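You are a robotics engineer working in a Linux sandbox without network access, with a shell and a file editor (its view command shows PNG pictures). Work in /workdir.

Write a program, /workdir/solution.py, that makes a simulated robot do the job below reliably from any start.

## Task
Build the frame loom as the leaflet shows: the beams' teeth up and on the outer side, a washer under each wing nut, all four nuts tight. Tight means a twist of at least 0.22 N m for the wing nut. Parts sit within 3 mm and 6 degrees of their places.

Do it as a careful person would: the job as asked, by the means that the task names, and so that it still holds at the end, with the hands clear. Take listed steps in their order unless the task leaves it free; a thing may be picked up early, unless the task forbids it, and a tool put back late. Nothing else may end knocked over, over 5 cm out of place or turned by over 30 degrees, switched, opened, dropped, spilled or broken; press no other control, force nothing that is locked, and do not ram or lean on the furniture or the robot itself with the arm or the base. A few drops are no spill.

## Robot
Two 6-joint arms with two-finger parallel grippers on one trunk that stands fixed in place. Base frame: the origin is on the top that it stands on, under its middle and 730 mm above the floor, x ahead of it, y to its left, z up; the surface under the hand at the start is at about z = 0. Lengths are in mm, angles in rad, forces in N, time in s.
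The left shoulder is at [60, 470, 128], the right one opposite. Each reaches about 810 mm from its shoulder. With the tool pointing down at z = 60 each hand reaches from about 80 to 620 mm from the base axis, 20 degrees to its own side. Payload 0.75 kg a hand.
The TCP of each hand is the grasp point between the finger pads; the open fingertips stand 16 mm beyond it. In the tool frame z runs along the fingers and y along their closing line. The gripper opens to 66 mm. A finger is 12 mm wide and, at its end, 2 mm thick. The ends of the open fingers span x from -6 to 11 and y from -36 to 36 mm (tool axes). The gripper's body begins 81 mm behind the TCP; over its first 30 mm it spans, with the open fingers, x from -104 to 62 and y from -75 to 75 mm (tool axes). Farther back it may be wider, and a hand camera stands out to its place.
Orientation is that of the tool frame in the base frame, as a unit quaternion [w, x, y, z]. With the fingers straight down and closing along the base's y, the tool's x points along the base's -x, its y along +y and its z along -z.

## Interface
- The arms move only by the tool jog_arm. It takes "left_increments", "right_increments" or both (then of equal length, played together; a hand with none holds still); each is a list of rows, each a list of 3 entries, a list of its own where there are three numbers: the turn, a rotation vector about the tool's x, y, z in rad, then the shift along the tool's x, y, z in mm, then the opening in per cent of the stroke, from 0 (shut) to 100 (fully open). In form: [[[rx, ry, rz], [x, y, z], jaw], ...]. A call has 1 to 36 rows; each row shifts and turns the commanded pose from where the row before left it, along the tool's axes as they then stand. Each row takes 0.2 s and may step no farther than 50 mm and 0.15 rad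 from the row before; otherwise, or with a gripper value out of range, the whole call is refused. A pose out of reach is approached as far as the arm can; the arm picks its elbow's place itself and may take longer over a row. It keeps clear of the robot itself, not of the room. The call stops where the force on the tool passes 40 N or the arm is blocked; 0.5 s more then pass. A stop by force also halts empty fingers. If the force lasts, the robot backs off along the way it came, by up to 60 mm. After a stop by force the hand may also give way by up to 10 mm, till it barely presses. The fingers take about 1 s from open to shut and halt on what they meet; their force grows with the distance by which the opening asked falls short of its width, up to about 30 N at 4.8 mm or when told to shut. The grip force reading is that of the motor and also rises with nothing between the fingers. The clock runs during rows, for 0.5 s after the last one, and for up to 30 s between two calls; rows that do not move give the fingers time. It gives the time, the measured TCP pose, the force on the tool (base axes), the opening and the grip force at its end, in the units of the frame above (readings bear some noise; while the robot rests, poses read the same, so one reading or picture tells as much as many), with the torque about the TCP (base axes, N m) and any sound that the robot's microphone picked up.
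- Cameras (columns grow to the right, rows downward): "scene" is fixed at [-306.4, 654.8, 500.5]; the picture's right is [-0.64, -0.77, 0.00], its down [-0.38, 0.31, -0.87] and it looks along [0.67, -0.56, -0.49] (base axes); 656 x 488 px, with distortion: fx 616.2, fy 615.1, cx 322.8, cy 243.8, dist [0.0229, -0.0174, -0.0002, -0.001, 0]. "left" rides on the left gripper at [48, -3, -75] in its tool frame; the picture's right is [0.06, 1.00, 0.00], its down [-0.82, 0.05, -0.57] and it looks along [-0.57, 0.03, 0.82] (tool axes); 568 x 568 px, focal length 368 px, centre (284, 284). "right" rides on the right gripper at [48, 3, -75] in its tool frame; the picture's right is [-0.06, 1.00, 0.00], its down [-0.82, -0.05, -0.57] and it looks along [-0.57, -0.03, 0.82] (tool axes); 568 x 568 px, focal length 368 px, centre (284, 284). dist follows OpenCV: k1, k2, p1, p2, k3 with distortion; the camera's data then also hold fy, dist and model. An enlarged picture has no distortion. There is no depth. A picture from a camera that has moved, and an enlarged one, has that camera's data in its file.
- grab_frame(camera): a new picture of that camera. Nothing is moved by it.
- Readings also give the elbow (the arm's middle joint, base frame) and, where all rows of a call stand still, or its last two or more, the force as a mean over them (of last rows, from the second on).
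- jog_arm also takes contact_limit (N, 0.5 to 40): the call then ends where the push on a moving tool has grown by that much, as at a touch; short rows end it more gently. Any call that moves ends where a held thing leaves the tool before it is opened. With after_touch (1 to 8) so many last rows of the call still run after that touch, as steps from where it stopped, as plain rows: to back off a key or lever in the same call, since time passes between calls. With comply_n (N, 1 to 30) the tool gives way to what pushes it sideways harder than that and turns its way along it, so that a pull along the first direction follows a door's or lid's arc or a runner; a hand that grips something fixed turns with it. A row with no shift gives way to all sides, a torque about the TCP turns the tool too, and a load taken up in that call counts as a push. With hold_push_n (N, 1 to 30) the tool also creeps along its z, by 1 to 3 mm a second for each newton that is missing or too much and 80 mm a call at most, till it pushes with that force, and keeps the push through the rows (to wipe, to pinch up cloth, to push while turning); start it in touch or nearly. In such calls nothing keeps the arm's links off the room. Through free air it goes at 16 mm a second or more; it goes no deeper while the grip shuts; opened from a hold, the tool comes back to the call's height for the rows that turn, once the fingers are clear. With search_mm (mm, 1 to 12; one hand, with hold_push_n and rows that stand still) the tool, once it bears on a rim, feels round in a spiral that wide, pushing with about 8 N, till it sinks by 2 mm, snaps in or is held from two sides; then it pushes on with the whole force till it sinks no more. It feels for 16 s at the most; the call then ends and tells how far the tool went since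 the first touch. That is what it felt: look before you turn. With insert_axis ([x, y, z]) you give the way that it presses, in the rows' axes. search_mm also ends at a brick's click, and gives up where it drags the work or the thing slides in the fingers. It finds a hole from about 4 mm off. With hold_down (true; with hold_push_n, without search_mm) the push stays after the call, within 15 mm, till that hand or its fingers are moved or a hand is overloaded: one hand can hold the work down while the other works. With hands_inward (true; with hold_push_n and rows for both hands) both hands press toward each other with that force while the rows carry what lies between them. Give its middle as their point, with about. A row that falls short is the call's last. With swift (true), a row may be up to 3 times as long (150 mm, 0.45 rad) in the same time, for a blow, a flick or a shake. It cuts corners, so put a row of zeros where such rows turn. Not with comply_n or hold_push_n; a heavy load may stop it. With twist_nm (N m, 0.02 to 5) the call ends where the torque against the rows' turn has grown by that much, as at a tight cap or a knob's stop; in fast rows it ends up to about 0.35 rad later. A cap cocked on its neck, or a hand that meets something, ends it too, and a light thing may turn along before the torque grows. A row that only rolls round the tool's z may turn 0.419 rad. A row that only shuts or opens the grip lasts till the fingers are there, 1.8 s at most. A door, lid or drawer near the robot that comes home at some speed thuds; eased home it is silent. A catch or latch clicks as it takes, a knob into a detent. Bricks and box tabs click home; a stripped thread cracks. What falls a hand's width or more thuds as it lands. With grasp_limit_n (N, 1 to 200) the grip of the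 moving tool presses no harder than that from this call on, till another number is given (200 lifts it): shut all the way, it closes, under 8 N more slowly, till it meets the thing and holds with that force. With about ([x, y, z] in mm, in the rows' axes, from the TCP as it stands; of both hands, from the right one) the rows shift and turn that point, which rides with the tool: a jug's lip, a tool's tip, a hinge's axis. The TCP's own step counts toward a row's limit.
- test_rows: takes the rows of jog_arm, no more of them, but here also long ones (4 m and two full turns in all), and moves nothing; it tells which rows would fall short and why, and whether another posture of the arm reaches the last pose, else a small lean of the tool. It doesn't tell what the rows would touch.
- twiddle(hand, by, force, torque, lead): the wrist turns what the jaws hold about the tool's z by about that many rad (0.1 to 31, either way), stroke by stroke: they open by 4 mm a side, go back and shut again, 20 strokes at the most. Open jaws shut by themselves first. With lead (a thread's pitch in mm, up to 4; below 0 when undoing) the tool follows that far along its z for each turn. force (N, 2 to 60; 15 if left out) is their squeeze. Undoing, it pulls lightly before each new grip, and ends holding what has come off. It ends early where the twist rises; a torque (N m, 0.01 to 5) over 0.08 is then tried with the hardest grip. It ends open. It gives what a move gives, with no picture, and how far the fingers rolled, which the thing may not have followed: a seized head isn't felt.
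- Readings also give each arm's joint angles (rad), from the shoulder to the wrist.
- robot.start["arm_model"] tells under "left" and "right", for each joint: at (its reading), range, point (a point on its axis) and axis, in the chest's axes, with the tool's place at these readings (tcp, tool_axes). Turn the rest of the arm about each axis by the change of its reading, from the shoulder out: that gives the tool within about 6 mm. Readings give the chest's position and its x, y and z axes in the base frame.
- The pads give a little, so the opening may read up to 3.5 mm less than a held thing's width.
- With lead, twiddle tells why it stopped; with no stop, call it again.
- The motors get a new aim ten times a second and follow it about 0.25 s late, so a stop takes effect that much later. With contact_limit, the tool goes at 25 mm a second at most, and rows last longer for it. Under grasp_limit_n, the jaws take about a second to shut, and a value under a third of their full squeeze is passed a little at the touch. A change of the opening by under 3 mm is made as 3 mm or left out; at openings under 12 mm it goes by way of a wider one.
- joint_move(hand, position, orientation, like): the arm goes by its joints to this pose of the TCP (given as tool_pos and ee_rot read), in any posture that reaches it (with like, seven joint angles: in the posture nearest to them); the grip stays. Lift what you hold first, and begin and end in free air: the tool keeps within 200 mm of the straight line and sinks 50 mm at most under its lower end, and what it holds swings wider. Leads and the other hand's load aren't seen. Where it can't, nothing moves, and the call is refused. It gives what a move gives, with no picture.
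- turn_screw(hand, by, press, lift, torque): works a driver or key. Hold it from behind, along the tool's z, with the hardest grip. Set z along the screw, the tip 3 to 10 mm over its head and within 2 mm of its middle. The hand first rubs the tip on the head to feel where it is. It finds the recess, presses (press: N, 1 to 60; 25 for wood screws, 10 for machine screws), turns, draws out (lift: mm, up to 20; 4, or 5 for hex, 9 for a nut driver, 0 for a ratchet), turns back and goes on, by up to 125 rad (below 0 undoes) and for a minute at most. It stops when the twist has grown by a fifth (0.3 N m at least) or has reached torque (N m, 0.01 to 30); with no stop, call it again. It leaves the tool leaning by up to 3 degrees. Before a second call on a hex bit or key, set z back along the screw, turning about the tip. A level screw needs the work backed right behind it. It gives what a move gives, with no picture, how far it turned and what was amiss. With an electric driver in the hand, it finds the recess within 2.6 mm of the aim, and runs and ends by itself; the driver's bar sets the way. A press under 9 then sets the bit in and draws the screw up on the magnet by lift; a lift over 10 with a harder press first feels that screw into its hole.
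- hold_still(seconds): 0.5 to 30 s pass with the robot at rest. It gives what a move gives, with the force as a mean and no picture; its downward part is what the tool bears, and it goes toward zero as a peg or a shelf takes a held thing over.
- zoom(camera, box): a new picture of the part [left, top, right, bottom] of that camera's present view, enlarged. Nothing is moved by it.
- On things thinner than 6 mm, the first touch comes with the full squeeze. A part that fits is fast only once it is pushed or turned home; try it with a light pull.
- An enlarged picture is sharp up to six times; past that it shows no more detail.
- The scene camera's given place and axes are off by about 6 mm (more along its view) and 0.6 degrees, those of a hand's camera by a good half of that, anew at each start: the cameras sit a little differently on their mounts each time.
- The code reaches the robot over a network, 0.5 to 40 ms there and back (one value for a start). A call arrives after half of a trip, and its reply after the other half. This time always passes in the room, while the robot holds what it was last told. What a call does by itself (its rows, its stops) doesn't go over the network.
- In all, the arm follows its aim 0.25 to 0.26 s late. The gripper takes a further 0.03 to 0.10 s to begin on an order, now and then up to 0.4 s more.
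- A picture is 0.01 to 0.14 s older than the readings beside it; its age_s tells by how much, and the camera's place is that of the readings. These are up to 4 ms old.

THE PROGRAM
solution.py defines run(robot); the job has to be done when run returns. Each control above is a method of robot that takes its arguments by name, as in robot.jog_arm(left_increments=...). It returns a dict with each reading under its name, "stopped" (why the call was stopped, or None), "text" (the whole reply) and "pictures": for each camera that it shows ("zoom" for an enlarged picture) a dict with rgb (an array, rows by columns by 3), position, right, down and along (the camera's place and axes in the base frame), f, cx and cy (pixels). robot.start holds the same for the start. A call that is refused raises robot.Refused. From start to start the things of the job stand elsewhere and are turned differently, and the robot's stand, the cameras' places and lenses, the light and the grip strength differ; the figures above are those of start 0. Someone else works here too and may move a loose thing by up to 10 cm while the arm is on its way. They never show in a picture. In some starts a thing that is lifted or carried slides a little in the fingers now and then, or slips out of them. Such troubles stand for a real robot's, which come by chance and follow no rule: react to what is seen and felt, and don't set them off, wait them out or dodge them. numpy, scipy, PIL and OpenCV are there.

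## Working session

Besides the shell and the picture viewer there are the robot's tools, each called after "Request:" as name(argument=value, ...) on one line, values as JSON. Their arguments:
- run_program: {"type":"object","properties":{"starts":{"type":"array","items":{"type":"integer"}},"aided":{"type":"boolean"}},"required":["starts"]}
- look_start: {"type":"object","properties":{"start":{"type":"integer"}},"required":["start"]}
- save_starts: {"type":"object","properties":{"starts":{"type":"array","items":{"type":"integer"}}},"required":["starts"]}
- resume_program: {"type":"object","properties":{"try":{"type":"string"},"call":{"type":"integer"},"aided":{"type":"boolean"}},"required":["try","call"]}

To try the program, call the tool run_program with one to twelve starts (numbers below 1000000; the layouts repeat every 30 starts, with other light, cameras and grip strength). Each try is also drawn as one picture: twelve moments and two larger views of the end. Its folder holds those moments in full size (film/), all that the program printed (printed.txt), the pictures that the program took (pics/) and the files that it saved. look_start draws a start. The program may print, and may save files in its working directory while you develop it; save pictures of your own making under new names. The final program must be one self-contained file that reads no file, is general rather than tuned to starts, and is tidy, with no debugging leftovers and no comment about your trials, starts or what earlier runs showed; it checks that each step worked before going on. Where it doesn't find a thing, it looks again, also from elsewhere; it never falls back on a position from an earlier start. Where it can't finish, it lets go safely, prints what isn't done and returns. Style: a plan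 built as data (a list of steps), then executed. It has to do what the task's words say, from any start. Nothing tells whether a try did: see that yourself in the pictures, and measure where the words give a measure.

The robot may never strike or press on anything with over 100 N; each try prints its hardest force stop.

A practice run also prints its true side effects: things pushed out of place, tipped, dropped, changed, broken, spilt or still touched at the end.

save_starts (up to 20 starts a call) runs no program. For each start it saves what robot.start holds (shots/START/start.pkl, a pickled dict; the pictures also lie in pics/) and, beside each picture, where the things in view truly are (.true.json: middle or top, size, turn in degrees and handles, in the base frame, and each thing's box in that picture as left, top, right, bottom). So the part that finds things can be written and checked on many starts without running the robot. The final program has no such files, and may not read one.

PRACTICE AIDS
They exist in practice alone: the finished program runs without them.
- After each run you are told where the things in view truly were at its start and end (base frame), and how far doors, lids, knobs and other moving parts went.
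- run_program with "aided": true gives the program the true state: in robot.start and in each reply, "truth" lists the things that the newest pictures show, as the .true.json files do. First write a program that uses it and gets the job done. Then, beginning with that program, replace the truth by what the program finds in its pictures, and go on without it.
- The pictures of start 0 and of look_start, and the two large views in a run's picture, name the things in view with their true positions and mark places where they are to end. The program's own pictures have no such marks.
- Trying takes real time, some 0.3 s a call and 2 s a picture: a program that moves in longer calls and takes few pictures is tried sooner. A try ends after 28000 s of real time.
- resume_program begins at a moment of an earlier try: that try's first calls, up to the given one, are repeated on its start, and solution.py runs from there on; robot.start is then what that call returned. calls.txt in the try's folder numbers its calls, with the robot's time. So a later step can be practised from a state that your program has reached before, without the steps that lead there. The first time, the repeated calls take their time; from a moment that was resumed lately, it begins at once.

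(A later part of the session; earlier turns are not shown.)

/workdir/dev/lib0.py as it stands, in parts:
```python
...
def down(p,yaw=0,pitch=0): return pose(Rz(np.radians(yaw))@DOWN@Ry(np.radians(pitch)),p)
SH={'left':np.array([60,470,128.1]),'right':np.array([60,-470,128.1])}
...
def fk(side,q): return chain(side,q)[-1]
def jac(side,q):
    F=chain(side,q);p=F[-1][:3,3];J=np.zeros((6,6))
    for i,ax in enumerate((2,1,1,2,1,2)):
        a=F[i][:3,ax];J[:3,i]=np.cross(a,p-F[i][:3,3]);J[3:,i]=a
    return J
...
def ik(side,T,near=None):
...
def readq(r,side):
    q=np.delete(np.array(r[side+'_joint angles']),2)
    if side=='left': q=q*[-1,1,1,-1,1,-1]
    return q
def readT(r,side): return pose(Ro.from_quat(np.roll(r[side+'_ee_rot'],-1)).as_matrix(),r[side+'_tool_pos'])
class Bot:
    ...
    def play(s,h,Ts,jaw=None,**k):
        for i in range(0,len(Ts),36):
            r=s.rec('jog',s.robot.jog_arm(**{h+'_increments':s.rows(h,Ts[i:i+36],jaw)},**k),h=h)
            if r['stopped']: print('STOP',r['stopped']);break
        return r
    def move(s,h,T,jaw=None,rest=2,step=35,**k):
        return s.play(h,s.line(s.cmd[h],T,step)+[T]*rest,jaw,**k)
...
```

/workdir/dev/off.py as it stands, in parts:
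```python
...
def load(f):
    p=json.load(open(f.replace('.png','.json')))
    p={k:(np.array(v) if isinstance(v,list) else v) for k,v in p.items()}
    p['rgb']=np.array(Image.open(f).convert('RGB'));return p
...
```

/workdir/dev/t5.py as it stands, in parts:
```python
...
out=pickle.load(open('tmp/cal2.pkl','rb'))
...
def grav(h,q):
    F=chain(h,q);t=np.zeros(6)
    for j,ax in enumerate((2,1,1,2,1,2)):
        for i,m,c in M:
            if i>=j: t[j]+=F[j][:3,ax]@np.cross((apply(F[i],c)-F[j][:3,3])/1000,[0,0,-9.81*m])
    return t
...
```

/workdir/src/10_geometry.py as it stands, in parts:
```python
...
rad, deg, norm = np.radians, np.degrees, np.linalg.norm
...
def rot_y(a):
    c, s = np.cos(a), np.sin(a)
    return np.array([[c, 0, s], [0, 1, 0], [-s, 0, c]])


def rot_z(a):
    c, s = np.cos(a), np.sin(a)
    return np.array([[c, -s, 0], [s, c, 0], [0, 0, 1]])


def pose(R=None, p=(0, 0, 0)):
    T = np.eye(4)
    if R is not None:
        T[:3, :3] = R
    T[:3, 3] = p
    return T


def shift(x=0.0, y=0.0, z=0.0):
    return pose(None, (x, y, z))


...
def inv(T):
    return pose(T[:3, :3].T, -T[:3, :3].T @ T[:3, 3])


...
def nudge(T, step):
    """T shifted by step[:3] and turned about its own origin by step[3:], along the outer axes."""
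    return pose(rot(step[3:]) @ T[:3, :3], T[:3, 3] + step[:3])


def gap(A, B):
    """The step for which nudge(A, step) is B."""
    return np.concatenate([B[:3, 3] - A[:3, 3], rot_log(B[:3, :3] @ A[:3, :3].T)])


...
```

```bash
cd /workdir; cat > dev/t6.py <<'E'
exec(open('/workdir/dev/t5.py').read().split('for run in out:')[0])
def fk2(h,q,d):
    T=pose(rot_z(q[0]),B.SH[h])@pose(rot_y(q[1]))@pose(rot_y(q[2]),(59.55+d[0],d[1],300+d[2]))@pose(rot_z(q[3]),(d[3],0,200+d[4]))
    return T@pose(rot_y(q[4]),(0,0,100))@pose(rot_z(q[5]),(d[5],d[6],199.8))
blocks=dict(off=[.05]*6,base=[10,10,.02],mount=[4]*3+[.006]*3,comp=[.03]*6,bz=[3,.01,.01],link=[2]*7,gain=[.02]*6,ecc=[.01]*12,dir=[.01]*6,err=[.3]*6)
names=list(blocks);pr=np.concatenate([blocks[k] for k in names]);ix=dict(zip(names,np.split(np.arange(len(pr)),np.cumsum([len(blocks[k]) for k in names])[:-1])))
for run in out:
  for h in ('left','right'):
    D=[o for o in out[run] if o['L']['h']==h]
    mt=pose(None,(48,-3 if h=='left' else 3,-74.65))
    mt[:3,:3]=np.mean([(inv(readT(o['L']['last'],h))@o['read'])[:3,:3] for o in D],0);u,_,v=np.linalg.svd(mt[:3,:3]);mt[:3,:3]=u@v
    prev=None
    for o in D:
        o['q']=ik(h,o['read']@inv(mt),readq(o['L']['last'],h));o['g']=grav(h,o['q']);o['qc']=ik(h,o['L']['cmd'][h],o['q'])
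        o['dir']=np.zeros(6) if prev is None else np.clip((o['q']-prev)/.01,-1,1);prev=o['q']
    qm=np.mean([o['q'] for o in D],0)
    def res(x):
        R=[];g={k:x[ix[k]] for k in ix}
        for o in D:
            q=o['q']+g['off']+g['comp']*o['g']+g['dir']*o['dir']+g['gain']*(o['q']-qm)+g['ecc'][:6]*np.sin(o['q'])+g['ecc'][6:]*np.cos(o['q'])+g['err']*(o['qc']-o['q'])
            T=nudge(fk2(h,q,g['link']),np.zeros(6));T=shift(*B.SH[h])@nudge(np.eye(4),np.r_[g['base'][:2],g['bz'],g['base'][2]])@shift(*-B.SH[h])@T@mt@nudge(np.eye(4),g['mount'])
            R.append(gap(T,o['Tc'])*[1,1,1,250,250,250])
        return np.array(R)
    print(run,h)
    for use in ([],['comp'],['bz'],['link'],['gain'],['comp','link'],['comp','link','bz'],['comp','link','bz','dir','err'],['comp','link','bz','gain']):
        k=np.concatenate([ix[n] for n in ['off','base','mount']+use])
        def full(y):
            x=np.zeros(len(pr));x[k]=y;return x
        s=least_squares(lambda y:np.r_[res(full(y)).ravel()/.25,y/pr[k]],np.zeros(len(k)),x_scale=pr[k],loss='soft_l1',max_nfev=8)
        x=full(s.x);print('  ',np.sqrt((res(x)**2).mean(0)),round(s.cost),use)
        if use==['comp','link','bz']: print('       link',x[ix['link']],'bz',x[ix['bz']]*[1,57,57],'comp',deg(x[ix['comp']]),'mount',x[ix['mount']][:3])
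E
time python3 dev/t6.py
```

```text
007_start3 left
   [1.81 1.6  0.79 1.42 0.91 0.63] 694 []
   [2.09 2.45 0.72 3.92 4.89 1.9 ] 1995 ['comp']
   [1.95 1.5  1.   1.34 0.84 0.62] 711 ['bz']
   [1.82 1.51 0.86 1.22 1.04 0.67] 699 ['link']
   [1.79 1.5  0.89 1.47 0.87 0.63] 699 ['gain']
   [2.1  2.53 0.74 3.82 4.91 2.02] 2014 ['comp', 'link']
   [2.26 2.39 0.84 3.58 4.22 1.96] 1852 ['comp', 'link', 'bz']
       link [ 0.04 -0.26  0.09 -0.06  0.05 -0.05 -0.23] bz [ 0.17  0.14 -0.17] comp [ 0.    0.01 -0.23 -0.03  0.04 -0.  ] mount [-1.38 -0.13 -0.59]
   [2.25 2.37 0.8  3.55 4.29 1.99] 1858 ['comp', 'link', 'bz', 'dir', 'err']
   [2.28 2.34 0.84 3.6  4.19 1.96] 1848 ['comp', 'link', 'bz', 'gain']
007_start3 right
   [0.51 0.83 0.46 0.38 0.59 0.28] 148 []
   [0.61 0.88 0.48 0.43 0.6  0.29] 165 ['comp']
   [0.39 0.63 0.45 0.34 0.54 0.23] 117 ['bz']
   [0.51 0.82 0.46 0.38 0.59 0.27] 146 ['link']
   [0.48 0.75 0.45 0.36 0.58 0.25] 136 ['gain']
   [0.58 0.81 0.45 0.4  0.6  0.26] 151 ['comp', 'link']
   [0.52 0.7  0.48 0.4  0.56 0.26] 138 ['comp', 'link', 'bz']
       link [ 0.01  0.06  0.11 -0.07  0.01 -0.03  0.02] bz [ 0.21 -0.03 -0.05] comp [0.   0.02 0.07 0.05 0.07 0.  ] mount [ 0.06 -0.39 -0.81]
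   [0.51 0.7  0.47 0.41 0.55 0.27] 137 ['comp', 'link', 'bz', 'dir', 'err']
   [0.52 0.66 0.48 0.4  0.55 0.22] 132 ['comp', 'link', 'bz', 'gain']
007_start10 left
   [0.79 1.16 1.52 0.95 0.58 1.28] 649 []
   [1.73 1.53 2.38 4.31 9.6  8.12] 3803 ['comp']
   [0.86 1.28 1.56 0.94 0.54 1.19] 655 ['bz']
   [0.78 1.1  1.5  0.97 0.56 1.2 ] 629 ['link']
   [0.82 1.28 1.49 1.   0.62 0.64] 577 ['gain']
   [1.73 1.53 2.37 4.31 9.59 8.14] 3803 ['comp', 'link']
   [1.72 1.53 2.38 4.3  9.52 8.17] 3796 ['comp', 'link', 'bz']
       link [ 0.   -0.01 -0.03  0.02  0.    0.   -0.01] bz [-0.07  0.01 -0.01] comp [ 0.    0.08 -0.06 -0.01 -0.    0.  ] mount [-0.14 -0.03  0.14]
   [1.71 1.54 2.38 4.3  9.52 8.17] 3795 ['comp', 'link', 'bz', 'dir', 'err']
   [1.7  1.54 2.38 4.3  9.52 8.17] 3796 ['comp', 'link', 'bz', 'gain']
007_start10 right
   [1.94 1.17 1.44 0.25 0.97 0.14] 358 []
   [ 4.85  2.19  2.83  2.81  7.93 12.74] 2975 ['comp']
   [2.19 1.28 1.54 0.25 1.21 0.18] 395 ['bz']
   [2.22 1.52 1.44 0.45 0.49 0.21] 366 ['link']
   [2.29 1.38 2.22 1.33 1.14 0.58] 571 ['gain']
   [ 4.84  2.06  2.84  2.82  7.96 12.77] 2966 ['comp', 'link']
   [ 4.82  2.08  2.79  2.74  7.78 12.79] 2937 ['comp', 'link', 'bz']
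       link [ 0.05  0.09  0.03 -0.01  0.06 -0.06  0.08] bz [ 0.02 -0.03 -0.05] comp [ 0.    0.25 -0.38 -0.01 -0.   -0.  ] mount [0.42 0.26 0.15]
   [3.39 2.11 1.86 0.62 1.92 1.42] 830 ['comp', 'link', 'bz', 'dir', 'err']
   [ 4.82  2.1   2.78  2.74  7.79 12.79] 2938 ['comp', 'link', 'bz', 'gain']
007_start20 left
   [1.45 1.18 0.59 1.49 0.55 0.67] 618 []
   [2.37 4.05 0.86 2.32 2.52 0.66] 1522 ['comp']
   [1.19 1.05 0.61 1.37 0.57 0.92] 579 ['bz']
   [1.44 1.12 0.56 1.47 0.53 0.57] 587 ['link']
   [1.32 1.44 0.52 1.54 0.67 1.56] 766 ['gain']
   [2.42 3.96 0.86 2.41 2.5  0.66] 1523 ['comp', 'link']
   [1.22 1.29 0.97 1.72 0.93 0.3 ] 693 ['comp', 'link', 'bz']
       link [ 0.03 -0.02 -0.07  0.01  0.07 -0.03  0.01] bz [-0.12  0.17 -0.14] comp [-0.    0.02 -0.01 -0.05 -0.03  0.  ] mount [-1.25  0.94  0.92]
   [2.06 4.26 1.18 2.68 1.39 0.82] 1474 ['comp', 'link', 'bz', 'dir', 'err']
   [2.05 3.85 1.39 2.82 1.57 0.82] 1489 ['comp', 'link', 'bz', 'gain']
007_start20 right
   [1.34 1.86 0.83 0.79 0.57 0.36] 348 []
   [1.31 1.7  0.63 1.81 0.77 1.69] 559 ['comp']
   [0.95 1.16 0.59 1.08 0.51 0.29] 270 ['bz']
   [1.34 1.85 0.83 0.75 0.58 0.35] 343 ['link']
   [1.34 1.81 0.83 0.82 0.58 0.31] 345 ['gain']
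   [1.31 1.69 0.62 1.79 0.75 1.69] 554 ['comp', 'link']
   [1.31 1.71 0.62 1.72 0.86 1.64] 553 ['comp', 'link', 'bz']
       link [ 0.01 -0.01  0.03 -0.04  0.03 -0.02 -0.01] bz [ 0.04 -0.04 -0.06] comp [ 0.    0.02  0.13 -0.02  0.   -0.  ] mount [-0.12  0.1   0.13]
   [1.31 1.67 0.61 1.71 0.86 1.6 ] 544 ['comp', 'link', 'bz', 'dir', 'err']
   [1.3  1.69 0.6  1.73 0.86 1.58] 545 ['comp', 'link', 'bz', 'gain']
real	0m28.708s
user	0m33.479s
sys	0m0.064s
```

```bash
cd /workdir; python3 - <<'E'
s=open('dev/t6.py').read()
s=s.replace("""        s=least_squares(lambda y:np.r_[res(full(y)).ravel()/.25,y/pr[k]],np.zeros(len(k)),x_scale=pr[k],loss='soft_l1',max_nfev=8)
        x=full(s.x);print('  ',np.sqrt((res(x)**2).mean(0)),round(s.cost),use)""","""        y=np.zeros(len(k))
        for it in range(7):
            r=res(full(y)).ravel()/.25
            if it<3: J=np.array([(res(full(y+1e-4*pr[k]*e)).ravel()/.25-r)/1e-4 for e in np.eye(len(k))]).T
            w=1/(1+(r/3)**2) if it>1 else np.ones(len(r))
            y=y-pr[k]*np.linalg.solve(J.T*w@J+np.eye(len(k)),J.T*w@r+y/pr[k])
        x=full(y);print('  ',1.48*np.median(abs(res(x)),0),round((9*np.log1p((r/3)**2)).sum()+((y/pr[k])**2).sum()),use)""")
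s=s.replace("for use in ([],['comp'],['bz'],['link'],['gain'],['comp','link'],['comp','link','bz'],['comp','link','bz','dir','err'],['comp','link','bz','gain'])","for use in ([],['comp'],['comp','bz'],['comp','link'],['comp','link','bz'],['comp','link','bz','dir','err'],['comp','link','bz','gain'])")
open('dev/t6.py','w').write(s)
E
time python3 dev/t6.py
```

```text
007_start3 left
   [0.42 0.37 0.59 0.3  0.54 0.2 ] 605 []
   [0.5  0.34 0.65 0.39 0.41 0.2 ] 530 ['comp']
   [0.26 0.31 0.17 0.25 0.19 0.12] 247 ['comp', 'bz']
   [0.37 0.39 0.43 0.33 0.33 0.25] 464 ['comp', 'link']
   [0.26 0.21 0.18 0.25 0.14 0.13] 235 ['comp', 'link', 'bz']
       link [-0.03  0.01  0.01 -1.06 -0.56  0.37  0.42] bz [-0.9   0.48  0.7 ] comp [ 0.   -0.   -0.03  0.12  0.32 -0.01] mount [-4.11  2.54 -6.98]
   [0.26 0.26 0.18 0.26 0.14 0.16] 224 ['comp', 'link', 'bz', 'dir', 'err']
   [0.25 0.23 0.18 0.23 0.2  0.12] 228 ['comp', 'link', 'bz', 'gain']
007_start3 right
   [0.28 0.25 0.58 0.17 0.48 0.17] 219 []
   [0.24 0.32 0.4  0.22 0.31 0.22] 181 ['comp']
   [0.19 0.23 0.27 0.26 0.2  0.1 ] 109 ['comp', 'bz']
   [0.17 0.15 0.23 0.16 0.35 0.12] 134 ['comp', 'link']
   [0.2  0.2  0.23 0.21 0.22 0.1 ] 97 ['comp', 'link', 'bz']
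       link [-0.17  0.85 -0.19 -0.45 -0.08  1.22 -1.02] bz [ 1.55 -0.39  0.34] comp [ 0.    0.   -0.26  0.27  0.62 -0.  ] mount [-0.26 -1.2  -2.41]
   [0.14 0.15 0.18 0.22 0.14 0.11] 92 ['comp', 'link', 'bz', 'dir', 'err']
   [0.17 0.22 0.24 0.16 0.18 0.09] 92 ['comp', 'link', 'bz', 'gain']
007_start10 left
   [0.39 0.31 1.79 0.65 0.31 0.28] 937 []
   [0.5  0.27 1.91 0.72 0.35 0.25] 913 ['comp']
   [0.13 0.16 0.17 0.1  0.19 0.09] 107 ['comp', 'bz']
   [0.52 0.26 1.16 0.67 0.32 0.28] 723 ['comp', 'link']
   [0.13 0.15 0.22 0.11 0.19 0.08] 101 ['comp', 'link', 'bz']
       link [ 0.05  0.4   0.37 -0.1  -0.19  0.73 -0.11] bz [-0.95  0.23  0.98] comp [ 0.   -0.02 -0.    0.1   0.04 -0.43] mount [-3.46 -2.26  3.15]
   [0.13 0.15 0.23 0.12 0.15 0.09] 96 ['comp', 'link', 'bz', 'dir', 'err']
   [0.13 0.14 0.22 0.12 0.19 0.1 ] 100 ['comp', 'link', 'bz', 'gain']
007_start10 right
   [0.25 0.21 0.77 0.12 0.2  0.18] 320 []
   [0.28 0.22 0.68 0.17 0.28 0.18] 316 ['comp']
   [0.19 0.27 0.31 0.16 0.32 0.14] 262 ['comp', 'bz']
   [0.34 0.22 0.64 0.14 0.33 0.2 ] 296 ['comp', 'link']
   [0.2  0.27 0.39 0.14 0.3  0.13] 250 ['comp', 'link', 'bz']
       link [ 0.13 -2.4   0.25 -0.15  1.57  0.72  1.55] bz [ 0.92 -0.2  -0.28] comp [ 0.    0.   -0.03  0.28  0.09 -0.84] mount [2.62 3.66 7.07]
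   [0.27 0.22 0.27 0.2  0.33 0.1 ] 236 ['comp', 'link', 'bz', 'dir', 'err']
   [0.2  0.3  0.43 0.18 0.29 0.12] 235 ['comp', 'link', 'bz', 'gain']
007_start20 left
   [0.37 0.35 0.41 0.17 0.38 0.19] 345 []
   [0.35 0.37 0.38 0.28 0.37 0.19] 334 ['comp']
   [0.35 0.26 0.18 0.18 0.23 0.15] 203 ['comp', 'bz']
   [0.32 0.22 0.34 0.26 0.33 0.27] 266 ['comp', 'link']
   [0.3  0.23 0.21 0.23 0.22 0.14] 189 ['comp', 'link', 'bz']
       link [-0.05  0.41 -0.27 -0.25 -0.15  1.03 -0.21] bz [-1.39  0.13 -0.25] comp [ 0.   -0.02 -0.11  0.05  0.16 -0.55] mount [-0.77  2.07  2.19]
   [0.31 0.22 0.22 0.2  0.23 0.17] 181 ['comp', 'link', 'bz', 'dir', 'err']
   [0.25 0.22 0.2  0.19 0.24 0.14] 179 ['comp', 'link', 'bz', 'gain']
007_start20 right
   [0.25 0.29 0.27 0.12 0.22 0.1 ] 205 []
   [0.21 0.25 0.27 0.2  0.23 0.08] 188 ['comp']
   [0.24 0.25 0.24 0.21 0.17 0.08] 181 ['comp', 'bz']
   [0.22 0.18 0.26 0.19 0.26 0.1 ] 171 ['comp', 'link']
   [0.26 0.12 0.25 0.17 0.23 0.09] 162 ['comp', 'link', 'bz']
       link [ 0.02  2.12  0.31 -1.6   0.12  0.78 -1.8 ] bz [-1.24 -0.24  0.04] comp [ 0.    0.   -0.02  0.24  0.09 -0.51] mount [ 0.17 -2.91  1.64]
   [0.24 0.14 0.22 0.12 0.23 0.11] 156 ['comp', 'link', 'bz', 'dir', 'err']
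   [0.22 0.15 0.28 0.07 0.2  0.1 ] 156 ['comp', 'link', 'bz', 'gain']
real	0m11.670s
user	0m11.825s
sys	0m0.032s
```

```bash
cd /workdir; cat > dev/t7.py <<'E'
exec(open('/workdir/dev/t5.py').read().split('for run in out:')[0])
for run in out:
  log=pickle.load(open(f'runs/{run}/log.pkl','rb'))
  for h in ('left','right'):
    E=[];S=[];G=[];TAU=[];prevT=None;Js=[]
    for i,L in enumerate(log):
        if L['kind']!='jog' or L['h']!=h: continue
        r=L['r'];q=ik(h,readT(r,h),readq(r,h));qc=ik(h,L['cmd'][h],q)
        if prevT is not None and i+1<len(log) and log[i+1]['kind']=='grab':
            T=L['cmd'][h];d=gap(T,prevT);n=max(1,norm(d[:3])/35,norm(d[3:])/.14)
            qp=ik(h,nudge(T,d/n),q);J=jac(h,q);w=np.r_[np.array(r[h+'_force'])/1000,r[h+'_torque']]
            E.append(deg(qc-q));S.append(deg(qc-qp));G.append(grav(h,q));TAU.append(J.T@w)
        prevT=L['cmd'][h]
    E,S,G,TAU=map(np.array,(E,S,G,TAU));print(run,h)
    for j in range(6):
        m=abs(S[:,j])>1;A=np.c_[np.sign(S[m,j]),np.ones(m.sum()),(G[m,j]-G[m,j].mean())*(j in (1,2,3,4))]
        c=np.linalg.lstsq(A,E[m,j],rcond=None)[0];k=np.polyfit(rad(E[:,j]),TAU[:,j],1)
        print('   j',j,'n',m.sum(),'dead,bias,grav',c,'sd %.3f'%np.std(E[m,j]-A@c),'Kp,t0',k,'sd(deg) %.3f'%deg(np.std(TAU[:,j]-np.polyval(k,rad(E[:,j])))/abs(k[0])))
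E
python3 dev/t7.py
```

```text
007_start3 left
   j 0 n 26 dead,bias,grav [0.22 0.02 0.  ] sd 0.173 Kp,t0 [-15.91  -0.02] sd(deg) 0.659
   j 1 n 23 dead,bias,grav [ 0.66 -0.19 -0.23] sd 0.206 Kp,t0 [-0.79  0.13] sd(deg) 17.841
   j 2 n 27 dead,bias,grav [ 0.44 -0.12 -1.04] sd 0.274 Kp,t0 [-59.35  -0.05] sd(deg) 0.432
   j 3 n 27 dead,bias,grav [ 0.17 -0.05  0.59] sd 0.218 Kp,t0 [-3.34 -0.02] sd(deg) 2.184
   j 4 n 25 dead,bias,grav [0.16 0.07 0.63] sd 0.208 Kp,t0 [28.49 -0.03] sd(deg) 0.850
   j 5 n 31 dead,bias,grav [ 0.38 -0.    0.  ] sd 0.213 Kp,t0 [-4.34  0.01] sd(deg) 0.344
007_start3 right
   j 0 n 15 dead,bias,grav [ 0.02 -0.09  0.  ] sd 0.198 Kp,t0 [-1.18  0.07] sd(deg) 10.843
   j 1 n 15 dead,bias,grav [ 0.72  0.13 -0.09] sd 0.208 Kp,t0 [11.23  0.02] sd(deg) 2.130
   j 2 n 19 dead,bias,grav [ 0.48 -0.64 -0.81] sd 0.341 Kp,t0 [-70.67  -0.92] sd(deg) 0.564
   j 3 n 17 dead,bias,grav [0.14 0.17 2.  ] sd 0.199 Kp,t0 [ 3.15 -0.01] sd(deg) 1.638
   j 4 n 17 dead,bias,grav [ 0.07  0.34 -0.45] sd 0.243 Kp,t0 [19.26 -0.18] sd(deg) 1.974
   j 5 n 21 dead,bias,grav [ 0.24 -0.03  0.  ] sd 0.302 Kp,t0 [-2.94  0.  ] sd(deg) 0.592
007_start10 left
   j 0 n 22 dead,bias,grav [ 0.19 -0.02  0.  ] sd 0.195 Kp,t0 [-1.12  0.  ] sd(deg) 11.589
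   j 1 n 20 dead,bias,grav [ 0.59 -0.16 -0.18] sd 0.154 Kp,t0 [4.2 0.1] sd(deg) 4.013
   j 2 n 25 dead,bias,grav [ 0.55 -0.14 -0.4 ] sd 0.199 Kp,t0 [-71.42  -0.09] sd(deg) 0.307
   j 3 n 27 dead,bias,grav [0.23 0.07 0.6 ] sd 0.359 Kp,t0 [-2.77 -0.02] sd(deg) 2.131
   j 4 n 22 dead,bias,grav [ 0.14  0.07 -0.1 ] sd 0.151 Kp,t0 [23.93  0.09] sd(deg) 1.066
   j 5 n 28 dead,bias,grav [ 0.24 -0.12  0.  ] sd 0.253 Kp,t0 [-2.6  -0.01] sd(deg) 0.620
007_start10 right
   j 0 n 16 dead,bias,grav [ 0.17 -0.17  0.  ] sd 0.140 Kp,t0 [-9.23 -0.04] sd(deg) 1.205
   j 1 n 22 dead,bias,grav [ 0.74 -0.2  -0.24] sd 0.245 Kp,t0 [9.99 0.08] sd(deg) 1.984
   j 2 n 21 dead,bias,grav [ 0.37 -0.28  0.58] sd 0.438 Kp,t0 [-59.04  -0.23] sd(deg) 0.685
   j 3 n 16 dead,bias,grav [ 0.02  0.33 -1.31] sd 0.198 Kp,t0 [-6.91  0.06] sd(deg) 0.713
   j 4 n 17 dead,bias,grav [ 0.11  0.19 -1.32] sd 0.296 Kp,t0 [4.52 0.11] sd(deg) 8.040
   j 5 n 21 dead,bias,grav [ 0.37 -0.15  0.  ] sd 0.183 Kp,t0 [-5.   -0.01] sd(deg) 0.302
007_start20 left
   j 0 n 20 dead,bias,grav [0.17 0.18 0.  ] sd 0.232 Kp,t0 [-7.09  0.01] sd(deg) 1.918
   j 1 n 27 dead,bias,grav [ 0.53 -0.15 -0.16] sd 0.241 Kp,t0 [12.42  0.13] sd(deg) 1.027
   j 2 n 33 dead,bias,grav [ 0.38  0.06 -0.68] sd 0.328 Kp,t0 [-71.     0.22] sd(deg) 0.435
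   j 3 n 24 dead,bias,grav [ 0.07 -0.14 -0.71] sd 0.255 Kp,t0 [-6.74 -0.03] sd(deg) 1.065
   j 4 n 24 dead,bias,grav [ 0.11 -0.11  0.75] sd 0.327 Kp,t0 [-3.37  0.13] sd(deg) 8.362
   j 5 n 31 dead,bias,grav [0.14 0.12 0.  ] sd 0.254 Kp,t0 [-1.78  0.  ] sd(deg) 1.093
007_start20 right
   j 0 n 17 dead,bias,grav [ 0.09 -0.04  0.  ] sd 0.164 Kp,t0 [-15.16   0.04] sd(deg) 0.809
   j 1 n 18 dead,bias,grav [ 0.83 -0.19 -0.18] sd 0.193 Kp,t0 [6.78 0.26] sd(deg) 2.867
   j 2 n 21 dead,bias,grav [ 0.51 -0.21 -1.02] sd 0.417 Kp,t0 [-62.66  -0.09] sd(deg) 0.532
   j 3 n 16 dead,bias,grav [0.16 0.36 1.77] sd 0.126 Kp,t0 [ 5.76 -0.03] sd(deg) 0.725
   j 4 n 19 dead,bias,grav [ 0.11 -0.01  0.22] sd 0.296 Kp,t0 [43.01  0.15] sd(deg) 0.789
   j 5 n 20 dead,bias,grav [ 0.37 -0.22  0.  ] sd 0.206 Kp,t0 [-2.86 -0.02] sd(deg) 0.504
```

```bash
cd /workdir; cat > solution.py <<'E'
import sys,os; sys.path.insert(0,'/workdir/dev')
from lib0 import *
def run(robot):
    b=Bot(robot); rng=np.random.default_rng(1);h='left'
    mode=int(os.getcwd().split('start')[-1])
    b.move('right',down([330,-400,250]))
    T=down([420,180,100]);q0=ik(h,T)
    def show(tag,r):
        Tr=readT(r,h);J=jac(h,q0);w=np.r_[np.array(r[h+'_force'])/1000,r[h+'_torque']]
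        print(f'{tag:10s}',r['clock'],Tr[:3,3]-T[:3,3],np.degrees(ik(h,Tr)-q0),J.T@w)
    b.move(h,T)
    if mode==3:
        for d in ([20,0,0],[-20,0,0],[0,20,0],[0,0,20]):
            b.move(h,pose(None,d)@T); show(str(d),b.move(h,T,rest=0))
            for s in (.5,1,2,4,8,8): show('  ',robot.hold_still(seconds=s))
    else:
        amp=np.radians({10:[.5,1.3,1.2,.5,.5,.7],20:[.8,2,1.8,.8,.8,1.1]}[mode])
        for n,rep in ((6,1),(12,1),(6,2),(12,2)):
          for d in ([20,0,0],[-20,0,0],[0,20,0],[0,0,20]):
            b.move(h,pose(None,d)@T)
            Ts=[T]+[fk(h,q0+amp*(-1)**i*(1-i/n)) for i in range(n) for k in range(rep)]+[T]
            show(f'{n},{rep}',b.play(h,Ts))
E
```

```text
(no output)
```

Request:
run_program(starts=[3,10,20])

```text
start 3: the program ran to its end; ended at 119 s after 34 calls; force stops 0; side effects: none; picture: runs/008_start3/film.png
truly, at the start (base frame, mm): loom frame middle [382.0, 146.0, 23.0], turned 91.0 degrees; warp beam middle [419.0, 359.0, 12.0], turned -93.0 degrees; warp beam middle [453.0, 432.0, 12.0], turned -88.0 degrees; washer middle [344.0, -78.0, 17.0], turned 90.0 degrees; washer middle [388.0, -78.0, 17.0], turned 90.0 degrees; washer middle [432.0, -78.0, 17.0], turned 90.0 degrees; washer middle [476.0, -78.0, 17.0], turned 90.0 degrees; heddle block middle [195.0, 66.0, 20.0], turned 38.0 degrees; heddle block middle [141.0, -48.0, 20.0], turned -164.0 degrees; heddle bar middle [366.0, 518.0, 12.0], turned 97.0 degrees; lease stick middle [172.0, 228.0, 5.0], turned 41.0 degrees; wing nut middle [285.0, -110.0, 7.0], turned 116.0 degrees; wing nut middle [239.0, -208.0, 7.0], turned 6.0 degrees; wing nut middle [533.0, -174.0, 7.0], turned -149.0 degrees; wing nut middle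 [290.0, -175.0, 7.0], turned 98.0 degrees; parts board middle [410.0, -110.0, 8.0], turned -90.0 degrees
truly, at the end (base frame, mm): loom frame middle [382.0, 146.0, 23.0], turned 91.0 degrees; warp beam middle [419.0, 359.0, 12.0], turned -93.0 degrees; warp beam middle [453.0, 432.0, 12.0], turned -88.0 degrees; washer middle [344.0, -78.0, 17.0], turned 90.0 degrees; washer middle [388.0, -78.0, 17.0], turned 90.0 degrees; washer middle [432.0, -78.0, 17.0], turned 90.0 degrees; washer middle [476.0, -78.0, 17.0], turned 90.0 degrees; heddle block middle [195.0, 66.0, 20.0], turned 38.0 degrees; heddle block middle [141.0, -48.0, 20.0], turned -164.0 degrees; heddle bar middle [366.0, 518.0, 12.0], turned 97.0 degrees; lease stick middle [172.0, 228.0, 5.0], turned 41.0 degrees; wing nut middle [285.0, -110.0, 7.0], turned 116.0 degrees; wing nut middle [239.0, -208.0, 7.0], turned 6.0 degrees; wing nut middle [533.0, -174.0, 7.0], turned -149.0 degrees; wing nut middle [290.0, -175.0, 7.0], turned 98.0 degrees; leaflet middle [625.0, 100.0, 133.0], turned -89.0 degrees
truly, parts that move: kit box lid flap turns from 90 (shut) to 0 (open) degrees: 0 at the start, 0 to 0 on the way, 0 at the end

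           25.5 [-0.4  1.6 -5.5] [ 0.19  0.66  0.04 -0.15  0.21  0.34] [ 0.11  0.28 -0.27  0.03 -0.34 -0.  ]
           34.0 [-0.8  1.4 -4.8] [ 0.14  0.58  0.03 -0.15  0.31  0.29] [-0.05  0.32 -0.02 -0.04 -0.15  0.01]
[-20, 0, 0] 35.8 [-4.8  0.2  0.6] [-0.26 -0.59  0.82 -0.23  0.03 -0.32] [ 0.34  0.43  1.16  0.01  0.65 -0.07]
           36.8 [-4.4  0.3  0.5] [-0.22 -0.54  0.76 -0.23  0.05 -0.39] [-0.17  0.24  1.04 -0.08  0.65 -0.05]
           38.3 [-4.1  0.1  0.6] [-0.22 -0.47  0.64 -0.23  0.1  -0.39] [-0.28  0.14  0.68 -0.15  0.44 -0.03]
           40.8 [-3.8  0.   0.7] [-0.2  -0.42  0.54 -0.23  0.15 -0.37] [-0.04 -0.14  0.42 -0.02  0.38 -0.03]
           45.3 [-3.4  0.1  0.6] [-0.16 -0.37  0.47 -0.22  0.16 -0.33] [-0.15  0.31  0.75 -0.07  0.41 -0.01]
           53.8 [-2.8  0.   0.8] [-0.12 -0.28  0.29 -0.22  0.26 -0.29] [-0.14 -0.18 -0.08 -0.1  -0.01 -0.05]
           62.3 [-2.5  0.1  0.6] [-0.09 -0.24  0.26 -0.22  0.24 -0.26] [-0.21  0.29  0.29 -0.1   0.05 -0.03]
[0, 20, 0] 64.1 [-1.7  2.  -0.8] [ 0.12 -0.22  0.51 -0.13  0.05  0.27] [0.23 0.63 1.23 0.18 0.62 0.06]
           65.1 [-1.5  1.8 -0.3] [ 0.11 -0.2   0.37 -0.13  0.16  0.26] [-0.38  0.4   0.98 -0.15  0.52  0.03]
           66.6 [-1.1  1.9 -0.2] [ 0.15 -0.15  0.29 -0.13  0.21  0.3 ] [0.12 0.   0.6  0.03 0.44 0.03]
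           69.1 [-1.   1.6 -0.1] [ 0.13 -0.11  0.19 -0.13  0.25  0.28] [-0.12 -0.42  0.23 -0.02  0.36  0.02]
           73.6 [-1.1  1.1  0. ] [ 0.11 -0.12  0.19 -0.22  0.2   0.29] [ 0.05 -0.01  0.52  0.02  0.35  0.05]
           82.1 [-0.9  0.6  0. ] [ 0.08 -0.03  0.04 -0.22  0.25  0.25] [-0.14  0.02  0.36 -0.04  0.25  0.04]
           90.6 [-0.8  0.5 -0.3] [ 0.08  0.02  0.03 -0.22  0.22  0.25] [-0.04 -0.11  0.1   0.05  0.1   0.07]
[0, 0, 20] 92.4 [ 0.7 -1.   2.9] [ 0.04 -0.02 -0.54 -0.19  0.42  0.2 ] [-0.24 -0.26 -0.28 -0.09 -0.07  0.02]
           93.4 [ 0.7 -1.   2.4] [ 0.   -0.06 -0.38 -0.11  0.21  0.15] [ 0.01 -0.27 -0.24  0.04 -0.01  0.01]
           94.9 [ 0.8 -0.9  2. ] [ 0.05  0.03 -0.44 -0.19  0.27  0.22] [ 0.34 -0.41 -0.35  0.13 -0.02  0.  ]
           97.4 [ 0.6 -0.8  1.6] [ 0.05  0.01 -0.33 -0.19  0.18  0.21] [ 0.52  0.01  0.09  0.22  0.1  -0.01]
           101.9 [ 0.1 -0.8  1. ] [ 0.    0.07 -0.31 -0.17  0.26  0.16] [-0.4  -0.16 -0.18 -0.11 -0.07  0.02]
           110.4 [-0.2 -0.7  0. ] [-0.02  0.17 -0.28 -0.15  0.28  0.13] [-0.26  0.22  0.18 -0.11  0.06  0.04]
           118.9 [-0.4 -0.9 -0.6] [-0.06  0.2  -0.2  -0.15  0.18  0.1 ] [-0.36  0.13  0.2  -0.15  0.11  0.02]

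start 10: the program ran to its end; ended at 80 s after 34 calls; force stops 0; side effects: none; picture: runs/008_start10/film.png
truly, at the start (base frame, mm): loom frame middle [396.0, 110.0, 23.0], turned -88.0 degrees; warp beam middle [423.0, 305.0, 12.0], turned -87.0 degrees; warp beam middle [458.0, 381.0, 12.0], turned -95.0 degrees; washer middle [344.0, -106.0, 17.0], turned 95.0 degrees; washer middle [388.0, -102.0, 17.0], turned 95.0 degrees; washer middle [432.0, -99.0, 17.0], turned 95.0 degrees; washer middle [476.0, -95.0, 17.0], turned 95.0 degrees; heddle block middle [116.0, 139.0, 20.0], turned -4.0 degrees; heddle block middle [214.0, -39.0, 20.0], turned 30.0 degrees; heddle bar middle [333.0, 474.0, 12.0], turned -69.0 degrees; lease stick middle [193.0, 159.0, 5.0], turned -169.0 degrees; wing nut middle [256.0, 88.0, 7.0], turned -111.0 degrees; wing nut middle [243.0, -136.0, 7.0], turned -45.0 degrees; wing nut middle [269.0, -247.0, 7.0], turned -105.0 degrees; parts board middle [413.0, -132.0, 8.0], turned -85.0 degrees; leaflet middle [625.0, 23.0, 133.0], turned -89.0 degrees
truly, at the end (base frame, mm): loom frame middle [396.0, 110.0, 23.0], turned -88.0 degrees; warp beam middle [423.0, 305.0, 12.0], turned -87.0 degrees; warp beam middle [458.0, 381.0, 12.0], turned -95.0 degrees; washer middle [344.0, -106.0, 17.0], turned 95.0 degrees; washer middle [388.0, -102.0, 17.0], turned 95.0 degrees; washer middle [432.0, -99.0, 17.0], turned 95.0 degrees; washer middle [476.0, -95.0, 17.0], turned 95.0 degrees; heddle block middle [116.0, 139.0, 20.0], turned -4.0 degrees; heddle block middle [214.0, -39.0, 20.0], turned 30.0 degrees; heddle bar middle [333.0, 474.0, 12.0], turned -69.0 degrees; lease stick middle [193.0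, 159.0, 5.0], turned -169.0 degrees; wing nut middle [256.0, 88.0, 7.0], turned -111.0 degrees; wing nut middle [243.0, -136.0, 7.0], turned -45.0 degrees; wing nut middle [436.0, -282.0, 7.0], turned -87.0 degrees; wing nut middle [269.0, -247.0, 7.0], turned -105.0 degrees; leaflet middle [625.0, 23.0, 133.0], turned -89.0 degrees
truly, parts that move: kit box lid flap turns from 90 (shut) to 0 (open) degrees: 0 at the start, 0 to 0 on the way, 0 at the end; kit box lid turns from 90 (shut) to 0 (open) degrees: 0 at the start, 0 to 0 on the way, 0 at the end
6,1        8.1 [ 0.1 -1.  -4.8] [-0.03  0.62 -0.04 -0.13 -0.24 -0.23] [ 0.08  0.07 -0.58  0.01 -0.48  0.03]
6,1        11.3 [-0.7  0.4 -4. ] [ 0.1   0.41  0.14 -0.28 -0.03 -0.05] [ 0.12  0.65  0.35  0.03 -0.    0.  ]
6,1        14.5 [-0.5 -1.4 -4.5] [ 0.01  0.69 -0.22 -0.45  0.06 -0.09] [-0.44 -0.22 -0.75 -0.2  -0.44 -0.04]
6,1        17.7 [-1.1 -0.5 -3. ] [ 0.01  0.57 -0.31 -0.34  0.51  0.21] [0.22 0.34 0.53 0.12 0.26 0.  ]
12,1       22.1 [-0.1  0.5 -4.5] [ 0.11  0.67 -0.18 -0.17  0.26  0.16] [ 0.3   0.3   0.21  0.14 -0.    0.  ]
12,1       26.5 [-1.5  0.4 -3.1] [ 0.02  0.46 -0.11 -0.25  0.5  -0.14] [-0.02 -0.3   0.01 -0.01  0.15 -0.01]
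12,1       30.9 [ 0.2  0.  -2.9] [ 0.14  0.42 -0.1  -0.3   0.04  0.11] [ 0.12  0.06  0.01  0.06 -0.01  0.04]
12,1       35.4 [-1.2 -0.2 -3.5] [-0.    0.49 -0.08 -0.26  0.27 -0.05] [-0.05  0.31  0.83 -0.03  0.46  0.01]
6,2        39.8 [ 1.5 -1.8 -4.3] [ 0.07  0.8  -0.43 -0.32 -0.17  0.05] [-0.27  0.07 -0.56 -0.11 -0.46 -0.01]
6,2        44.2 [ 2.8 -1.9 -4.8] [ 0.19  1.2  -0.98 -0.37  0.23  0.4 ] [ 0.01 -0.34 -1.12  0.04 -0.7   0.02]
6,2        48.6 [ 1.3 -1.4 -4.6] [ 0.13  0.8  -0.37 -0.39 -0.14  0.12] [-0.12 -0.49 -0.89 -0.07 -0.42  0.01]
6,2        53.0 [-0.3 -1.8 -4.2] [-0.08  0.74 -0.36 -0.28  0.13  0.11] [-0.19  0.37  0.06 -0.12 -0.12 -0.04]
12,2       59.8 [-0.3  0.1 -1.9] [ 0.07  0.33 -0.15 -0.21  0.25  0.01] [0.1  0.1  0.38 0.06 0.22 0.03]
12,2       66.6 [-0.8  0.3 -4.9] [ 0.14  0.68 -0.12 -0.41  0.29  0.25] [-0.02 -0.16  0.06 -0.04  0.12 -0.02]
12,2       73.4 [-0.6 -0.3 -3.4] [ 0.07  0.53 -0.18 -0.35  0.25  0.05] [-0.17  0.21 -0.03 -0.08 -0.09 -0.  ]
12,2       80.2 [-1.1 -1.2 -3.8] [-0.01  0.43  0.06 -0.47 -0.12  0.01] [-0.11  0.29  0.16 -0.09 -0.   -0.03]

start 20: the program crashed; ended at 6 s after 4 calls; force stops 0; side effects: none; picture: runs/008_start20/film.png
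truly, at the start (base frame, mm): loom frame middle [416.0, 133.0, 23.0], turned -92.0 degrees; warp beam middle [345.0, 480.0, 12.0], turned 83.0 degrees; warp beam middle [372.0, 367.0, 12.0], turned -88.0 degrees; washer middle [335.0, -72.0, 17.0], turned 81.0 degrees; washer middle [378.0, -80.0, 17.0], turned 81.0 degrees; washer middle [421.0, -87.0, 17.0], turned 81.0 degrees; washer middle [465.0, -94.0, 17.0], turned 81.0 degrees; heddle block middle [110.0, 54.0, 20.0], turned 142.0 degrees; heddle block middle [259.0, 10.0, 20.0], turned -146.0 degrees; heddle bar middle [412.0, 421.0, 12.0], turned -92.0 degrees; lease stick middle [157.0, 272.0, 5.0], turned 99.0 degrees; wing nut middle [192.0, -233.0, 7.0], turned -50.0 degrees; wing nut middle [237.0, -108.0, 7.0], turned 24.0 degrees; wing nut middle [197.0, -142.0, 7.0], turned -98.0 degrees; wing nut middle [438.0, -176.0, 15.0], turned -45.0 degrees; parts board middle [394.0, -115.0, 8.0], turned -99.0 degrees
truly, at the end (base frame, mm): loom frame middle [416.0, 133.0, 23.0], turned -92.0 degrees; warp beam middle [345.0, 480.0, 12.0], turned 83.0 degrees; warp beam middle [372.0, 367.0, 12.0], turned -88.0 degrees; washer middle [335.0, -72.0, 17.0], turned 81.0 degrees; washer middle [378.0, -80.0, 17.0], turned 81.0 degrees; washer middle [421.0, -87.0, 17.0], turned 81.0 degrees; washer middle [465.0, -94.0, 17.0], turned 81.0 degrees; heddle block middle [110.0, 54.0, 20.0], turned 142.0 degrees; heddle block middle [259.0, 10.0, 20.0], turned -146.0 degrees; heddle bar middle [412.0, 421.0, 12.0], turned -92.0 degrees; lease stick middle [157.0, 272.0, 5.0], turned 99.0 degrees; wing nut middle [192.0, -233.0, 7.0], turned -50.0 degrees; wing nut middle [237.0, -108.0, 7.0], turned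 24.0 degrees; wing nut middle [197.0, -142.0, 7.0], turned -98.0 degrees; wing nut middle [438.0, -176.0, 15.0], turned -45.0 degrees; leaflet middle [634.0, 95.0, 133.0], turned -90.0 degrees
truly, parts that move: kit box lid flap turns from 90 (shut) to 0 (open) degrees: 0 at the start, 0 to 0 on the way, 0 at the end
Traceback (most recent call last):
  File "solution.py", line 22, in run
    show(f'{n},{rep}',b.play(h,Ts))
                      ~~~~~~^^^^^^
  File "/workdir/dev/lib0.py", line 77, in play
    r=s.rec('jog',s.robot.jog_arm(**{h+'_increments':s.rows(h,Ts[i:i+36],jaw)},**k),h=h)
                  ~~~~~~~~~~~~~~~^^^^^^^^^^^^^^^^^^^^^^^^^^^^^^^^^^^^^^^^^^^^^^^^^^
Refused: row 3 steps farther than a row can; nothing moved
```

```bash
cd /workdir; cat > solution.py <<'E'
import sys,os; sys.path.insert(0,'/workdir/dev')
from lib0 import *
def run(robot):
    b=Bot(robot); mode=int(os.getcwd().split('start')[-1]); rng=np.random.default_rng(mode);h='left'
    b.move('right',down([330,-400,250]))
    T=down({3:[440,120,100],10:[300,330,90],20:[400,250,90]}[mode]);q0=ik(h,T)
    b.move(h,T)
    d=np.radians([.22,.65,.6,.2,.2,.3]);x=np.zeros(6);s=np.ones(6)
    for i in range(130):
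        for j in range(6):
            if abs(x[j])>d[j]+np.radians(.6): s[j]=-np.sign(x[j]); x[j]+=s[j]*d[j]*rng.uniform(.5,2)
            x[j]+=s[j]*np.radians(rng.choice([0.03,.08,.15,.25]))
        b.play(h,[fk(h,q0+x)]*(1 if i<65 else 3))
E
```

```text
(no output)
```

Request:
run_program(starts=[3,10,20])

```text
start 3: the program ran to its end; ended at 124 s after 132 calls; force stops 0; side effects: none; picture: runs/009_start3/film.png
truly, at the start (base frame, mm): loom frame middle [382.0, 146.0, 23.0], turned 91.0 degrees; warp beam middle [419.0, 359.0, 12.0], turned -93.0 degrees; warp beam middle [453.0, 432.0, 12.0], turned -88.0 degrees; washer middle [344.0, -78.0, 17.0], turned 90.0 degrees; washer middle [388.0, -78.0, 17.0], turned 90.0 degrees; washer middle [432.0, -78.0, 17.0], turned 90.0 degrees; washer middle [476.0, -78.0, 17.0], turned 90.0 degrees; heddle block middle [195.0, 66.0, 20.0], turned 38.0 degrees; heddle block middle [141.0, -48.0, 20.0], turned -164.0 degrees; heddle bar middle [366.0, 518.0, 12.0], turned 97.0 degrees; lease stick middle [172.0, 228.0, 5.0], turned 41.0 degrees; wing nut middle [285.0, -110.0, 7.0], turned 116.0 degrees; wing nut middle [239.0, -208.0, 7.0], turned 6.0 degrees; wing nut middle [533.0, -174.0, 7.0], turned -149.0 degrees; wing nut middle [290.0, -175.0, 7.0], turned 98.0 degrees; parts board middle [410.0, -110.0, 8.0], turned -90.0 degrees
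truly, at the end (base frame, mm): loom frame middle [382.0, 146.0, 23.0], turned 91.0 degrees; warp beam middle [419.0, 359.0, 12.0], turned -93.0 degrees; warp beam middle [453.0, 432.0, 12.0], turned -88.0 degrees; washer middle [344.0, -78.0, 17.0], turned 90.0 degrees; washer middle [388.0, -78.0, 17.0], turned 90.0 degrees; washer middle [432.0, -78.0, 17.0], turned 90.0 degrees; washer middle [476.0, -78.0, 17.0], turned 90.0 degrees; heddle block middle [195.0, 66.0, 20.0], turned 38.0 degrees; heddle block middle [141.0, -48.0, 20.0], turned -164.0 degrees; heddle bar middle [366.0, 518.0, 12.0], turned 97.0 degrees; lease stick middle [172.0, 228.0, 5.0], turned 41.0 degrees; wing nut middle [285.0, -110.0, 7.0], turned 116.0 degrees; wing nut middle [239.0, -208.0, 7.0], turned 6.0 degrees; wing nut middle [533.0, -174.0, 7.0], turned -149.0 degrees; wing nut middle [290.0, -175.0, 7.0], turned 98.0 degrees; leaflet middle [625.0, 100.0, 133.0], turned -89.0 degrees
truly, parts that move: kit box lid flap turns from 90 (shut) to 0 (open) degrees: 0 at the start, 0 to 0 on the way, 0 at the end

start 10: the program ran to its end; ended at 123 s after 132 calls; force stops 0; side effects: none; picture: runs/009_start10/film.png
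truly, at the start (base frame, mm): loom frame middle [396.0, 110.0, 23.0], turned -88.0 degrees; warp beam middle [423.0, 305.0, 12.0], turned -87.0 degrees; warp beam middle [458.0, 381.0, 12.0], turned -95.0 degrees; washer middle [344.0, -106.0, 17.0], turned 95.0 degrees; washer middle [388.0, -102.0, 17.0], turned 95.0 degrees; washer middle [432.0, -99.0, 17.0], turned 95.0 degrees; washer middle [476.0, -95.0, 17.0], turned 95.0 degrees; heddle block middle [116.0, 139.0, 20.0], turned -4.0 degrees; heddle block middle [214.0, -39.0, 20.0], turned 30.0 degrees; heddle bar middle [333.0, 474.0, 12.0], turned -69.0 degrees; lease stick middle [193.0, 159.0, 5.0], turned -169.0 degrees; wing nut middle [256.0, 88.0, 7.0], turned -111.0 degrees; wing nut middle [243.0, -136.0, 7.0], turned -45.0 degrees; wing nut middle [269.0, -247.0, 7.0], turned -105.0 degrees; parts board middle [413.0, -132.0, 8.0], turned -85.0 degrees; leaflet middle [625.0, 23.0, 133.0], turned -89.0 degrees
truly, at the end (base frame, mm): loom frame middle [396.0, 110.0, 23.0], turned -88.0 degrees; warp beam middle [423.0, 305.0, 12.0], turned -87.0 degrees; warp beam middle [458.0, 381.0, 12.0], turned -95.0 degrees; washer middle [344.0, -106.0, 17.0], turned 95.0 degrees; washer middle [388.0, -102.0, 17.0], turned 95.0 degrees; washer middle [432.0, -99.0, 17.0], turned 95.0 degrees; washer middle [476.0, -95.0, 17.0], turned 95.0 degrees; heddle block middle [116.0, 139.0, 20.0], turned -4.0 degrees; heddle block middle [214.0, -39.0, 20.0], turned 30.0 degrees; heddle bar middle [333.0, 474.0, 12.0], turned -69.0 degrees; lease stick middle [193.0, 159.0, 5.0], turned -169.0 degrees; wing nut middle [256.0, 88.0, 7.0], turned -111.0 degrees; wing nut middle [243.0, -136.0, 7.0],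 turned -45.0 degrees; wing nut middle [436.0, -282.0, 7.0], turned -87.0 degrees; wing nut middle [269.0, -247.0, 7.0], turned -105.0 degrees; kit box lid flap middle [370.0, -458.0, 2.0], turned to 0.0 degrees (shut 90.0, open 0.0)
truly, parts that move: kit box lid flap turns from 90 (shut) to 0 (open) degrees: 0 at the start, 0 to 0 on the way, 0 at the end; kit box lid turns from 90 (shut) to 0 (open) degrees: 0 at the start, 0 to 0 on the way, 0 at the end

start 20: the program ran to its end; ended at 124 s after 132 calls; force stops 0; side effects: none; picture: runs/009_start20/film.png
truly, at the start (base frame, mm): loom frame middle [416.0, 133.0, 23.0], turned -92.0 degrees; warp beam middle [345.0, 480.0, 12.0], turned 83.0 degrees; warp beam middle [372.0, 367.0, 12.0], turned -88.0 degrees; washer middle [335.0, -72.0, 17.0], turned 81.0 degrees; washer middle [378.0, -80.0, 17.0], turned 81.0 degrees; washer middle [421.0, -87.0, 17.0], turned 81.0 degrees; washer middle [465.0, -94.0, 17.0], turned 81.0 degrees; heddle block middle [110.0, 54.0, 20.0], turned 142.0 degrees; heddle block middle [259.0, 10.0, 20.0], turned -146.0 degrees; heddle bar middle [412.0, 421.0, 12.0], turned -92.0 degrees; lease stick middle [157.0, 272.0, 5.0], turned 99.0 degrees; wing nut middle [192.0, -233.0, 7.0], turned -50.0 degrees; wing nut middle [237.0, -108.0, 7.0], turned 24.0 degrees; wing nut middle [197.0, -142.0, 7.0], turned -98.0 degrees; wing nut middle [438.0, -176.0, 15.0], turned -45.0 degrees; parts board middle [394.0, -115.0, 8.0], turned -99.0 degrees
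truly, at the end (base frame, mm): loom frame middle [416.0, 133.0, 23.0], turned -92.0 degrees; warp beam middle [345.0, 480.0, 12.0], turned 83.0 degrees; warp beam middle [372.0, 367.0, 12.0], turned -88.0 degrees; washer middle [335.0, -72.0, 17.0], turned 81.0 degrees; washer middle [378.0, -80.0, 17.0], turned 81.0 degrees; washer middle [421.0, -87.0, 17.0], turned 81.0 degrees; washer middle [465.0, -94.0, 17.0], turned 81.0 degrees; heddle block middle [110.0, 54.0, 20.0], turned 142.0 degrees; heddle block middle [259.0, 10.0, 20.0], turned -146.0 degrees; heddle bar middle [412.0, 421.0, 12.0], turned -92.0 degrees; lease stick middle [157.0, 272.0, 5.0], turned 99.0 degrees; wing nut middle [192.0, -233.0, 7.0], turned -50.0 degrees; wing nut middle [237.0, -108.0, 7.0], turned 24.0 degrees; wing nut middle [197.0, -142.0, 7.0], turned -98.0 degrees; wing nut middle [438.0, -176.0, 15.0], turned -45.0 degrees; kit box lid flap middle [370.0, -458.0, 2.0], turned to 0.0 degrees (shut 90.0, open 0.0)
truly, parts that move: kit box lid flap turns from 90 (shut) to 0 (open) degrees: 0 at the start, 0 to 0 on the way, 0 at the end
```

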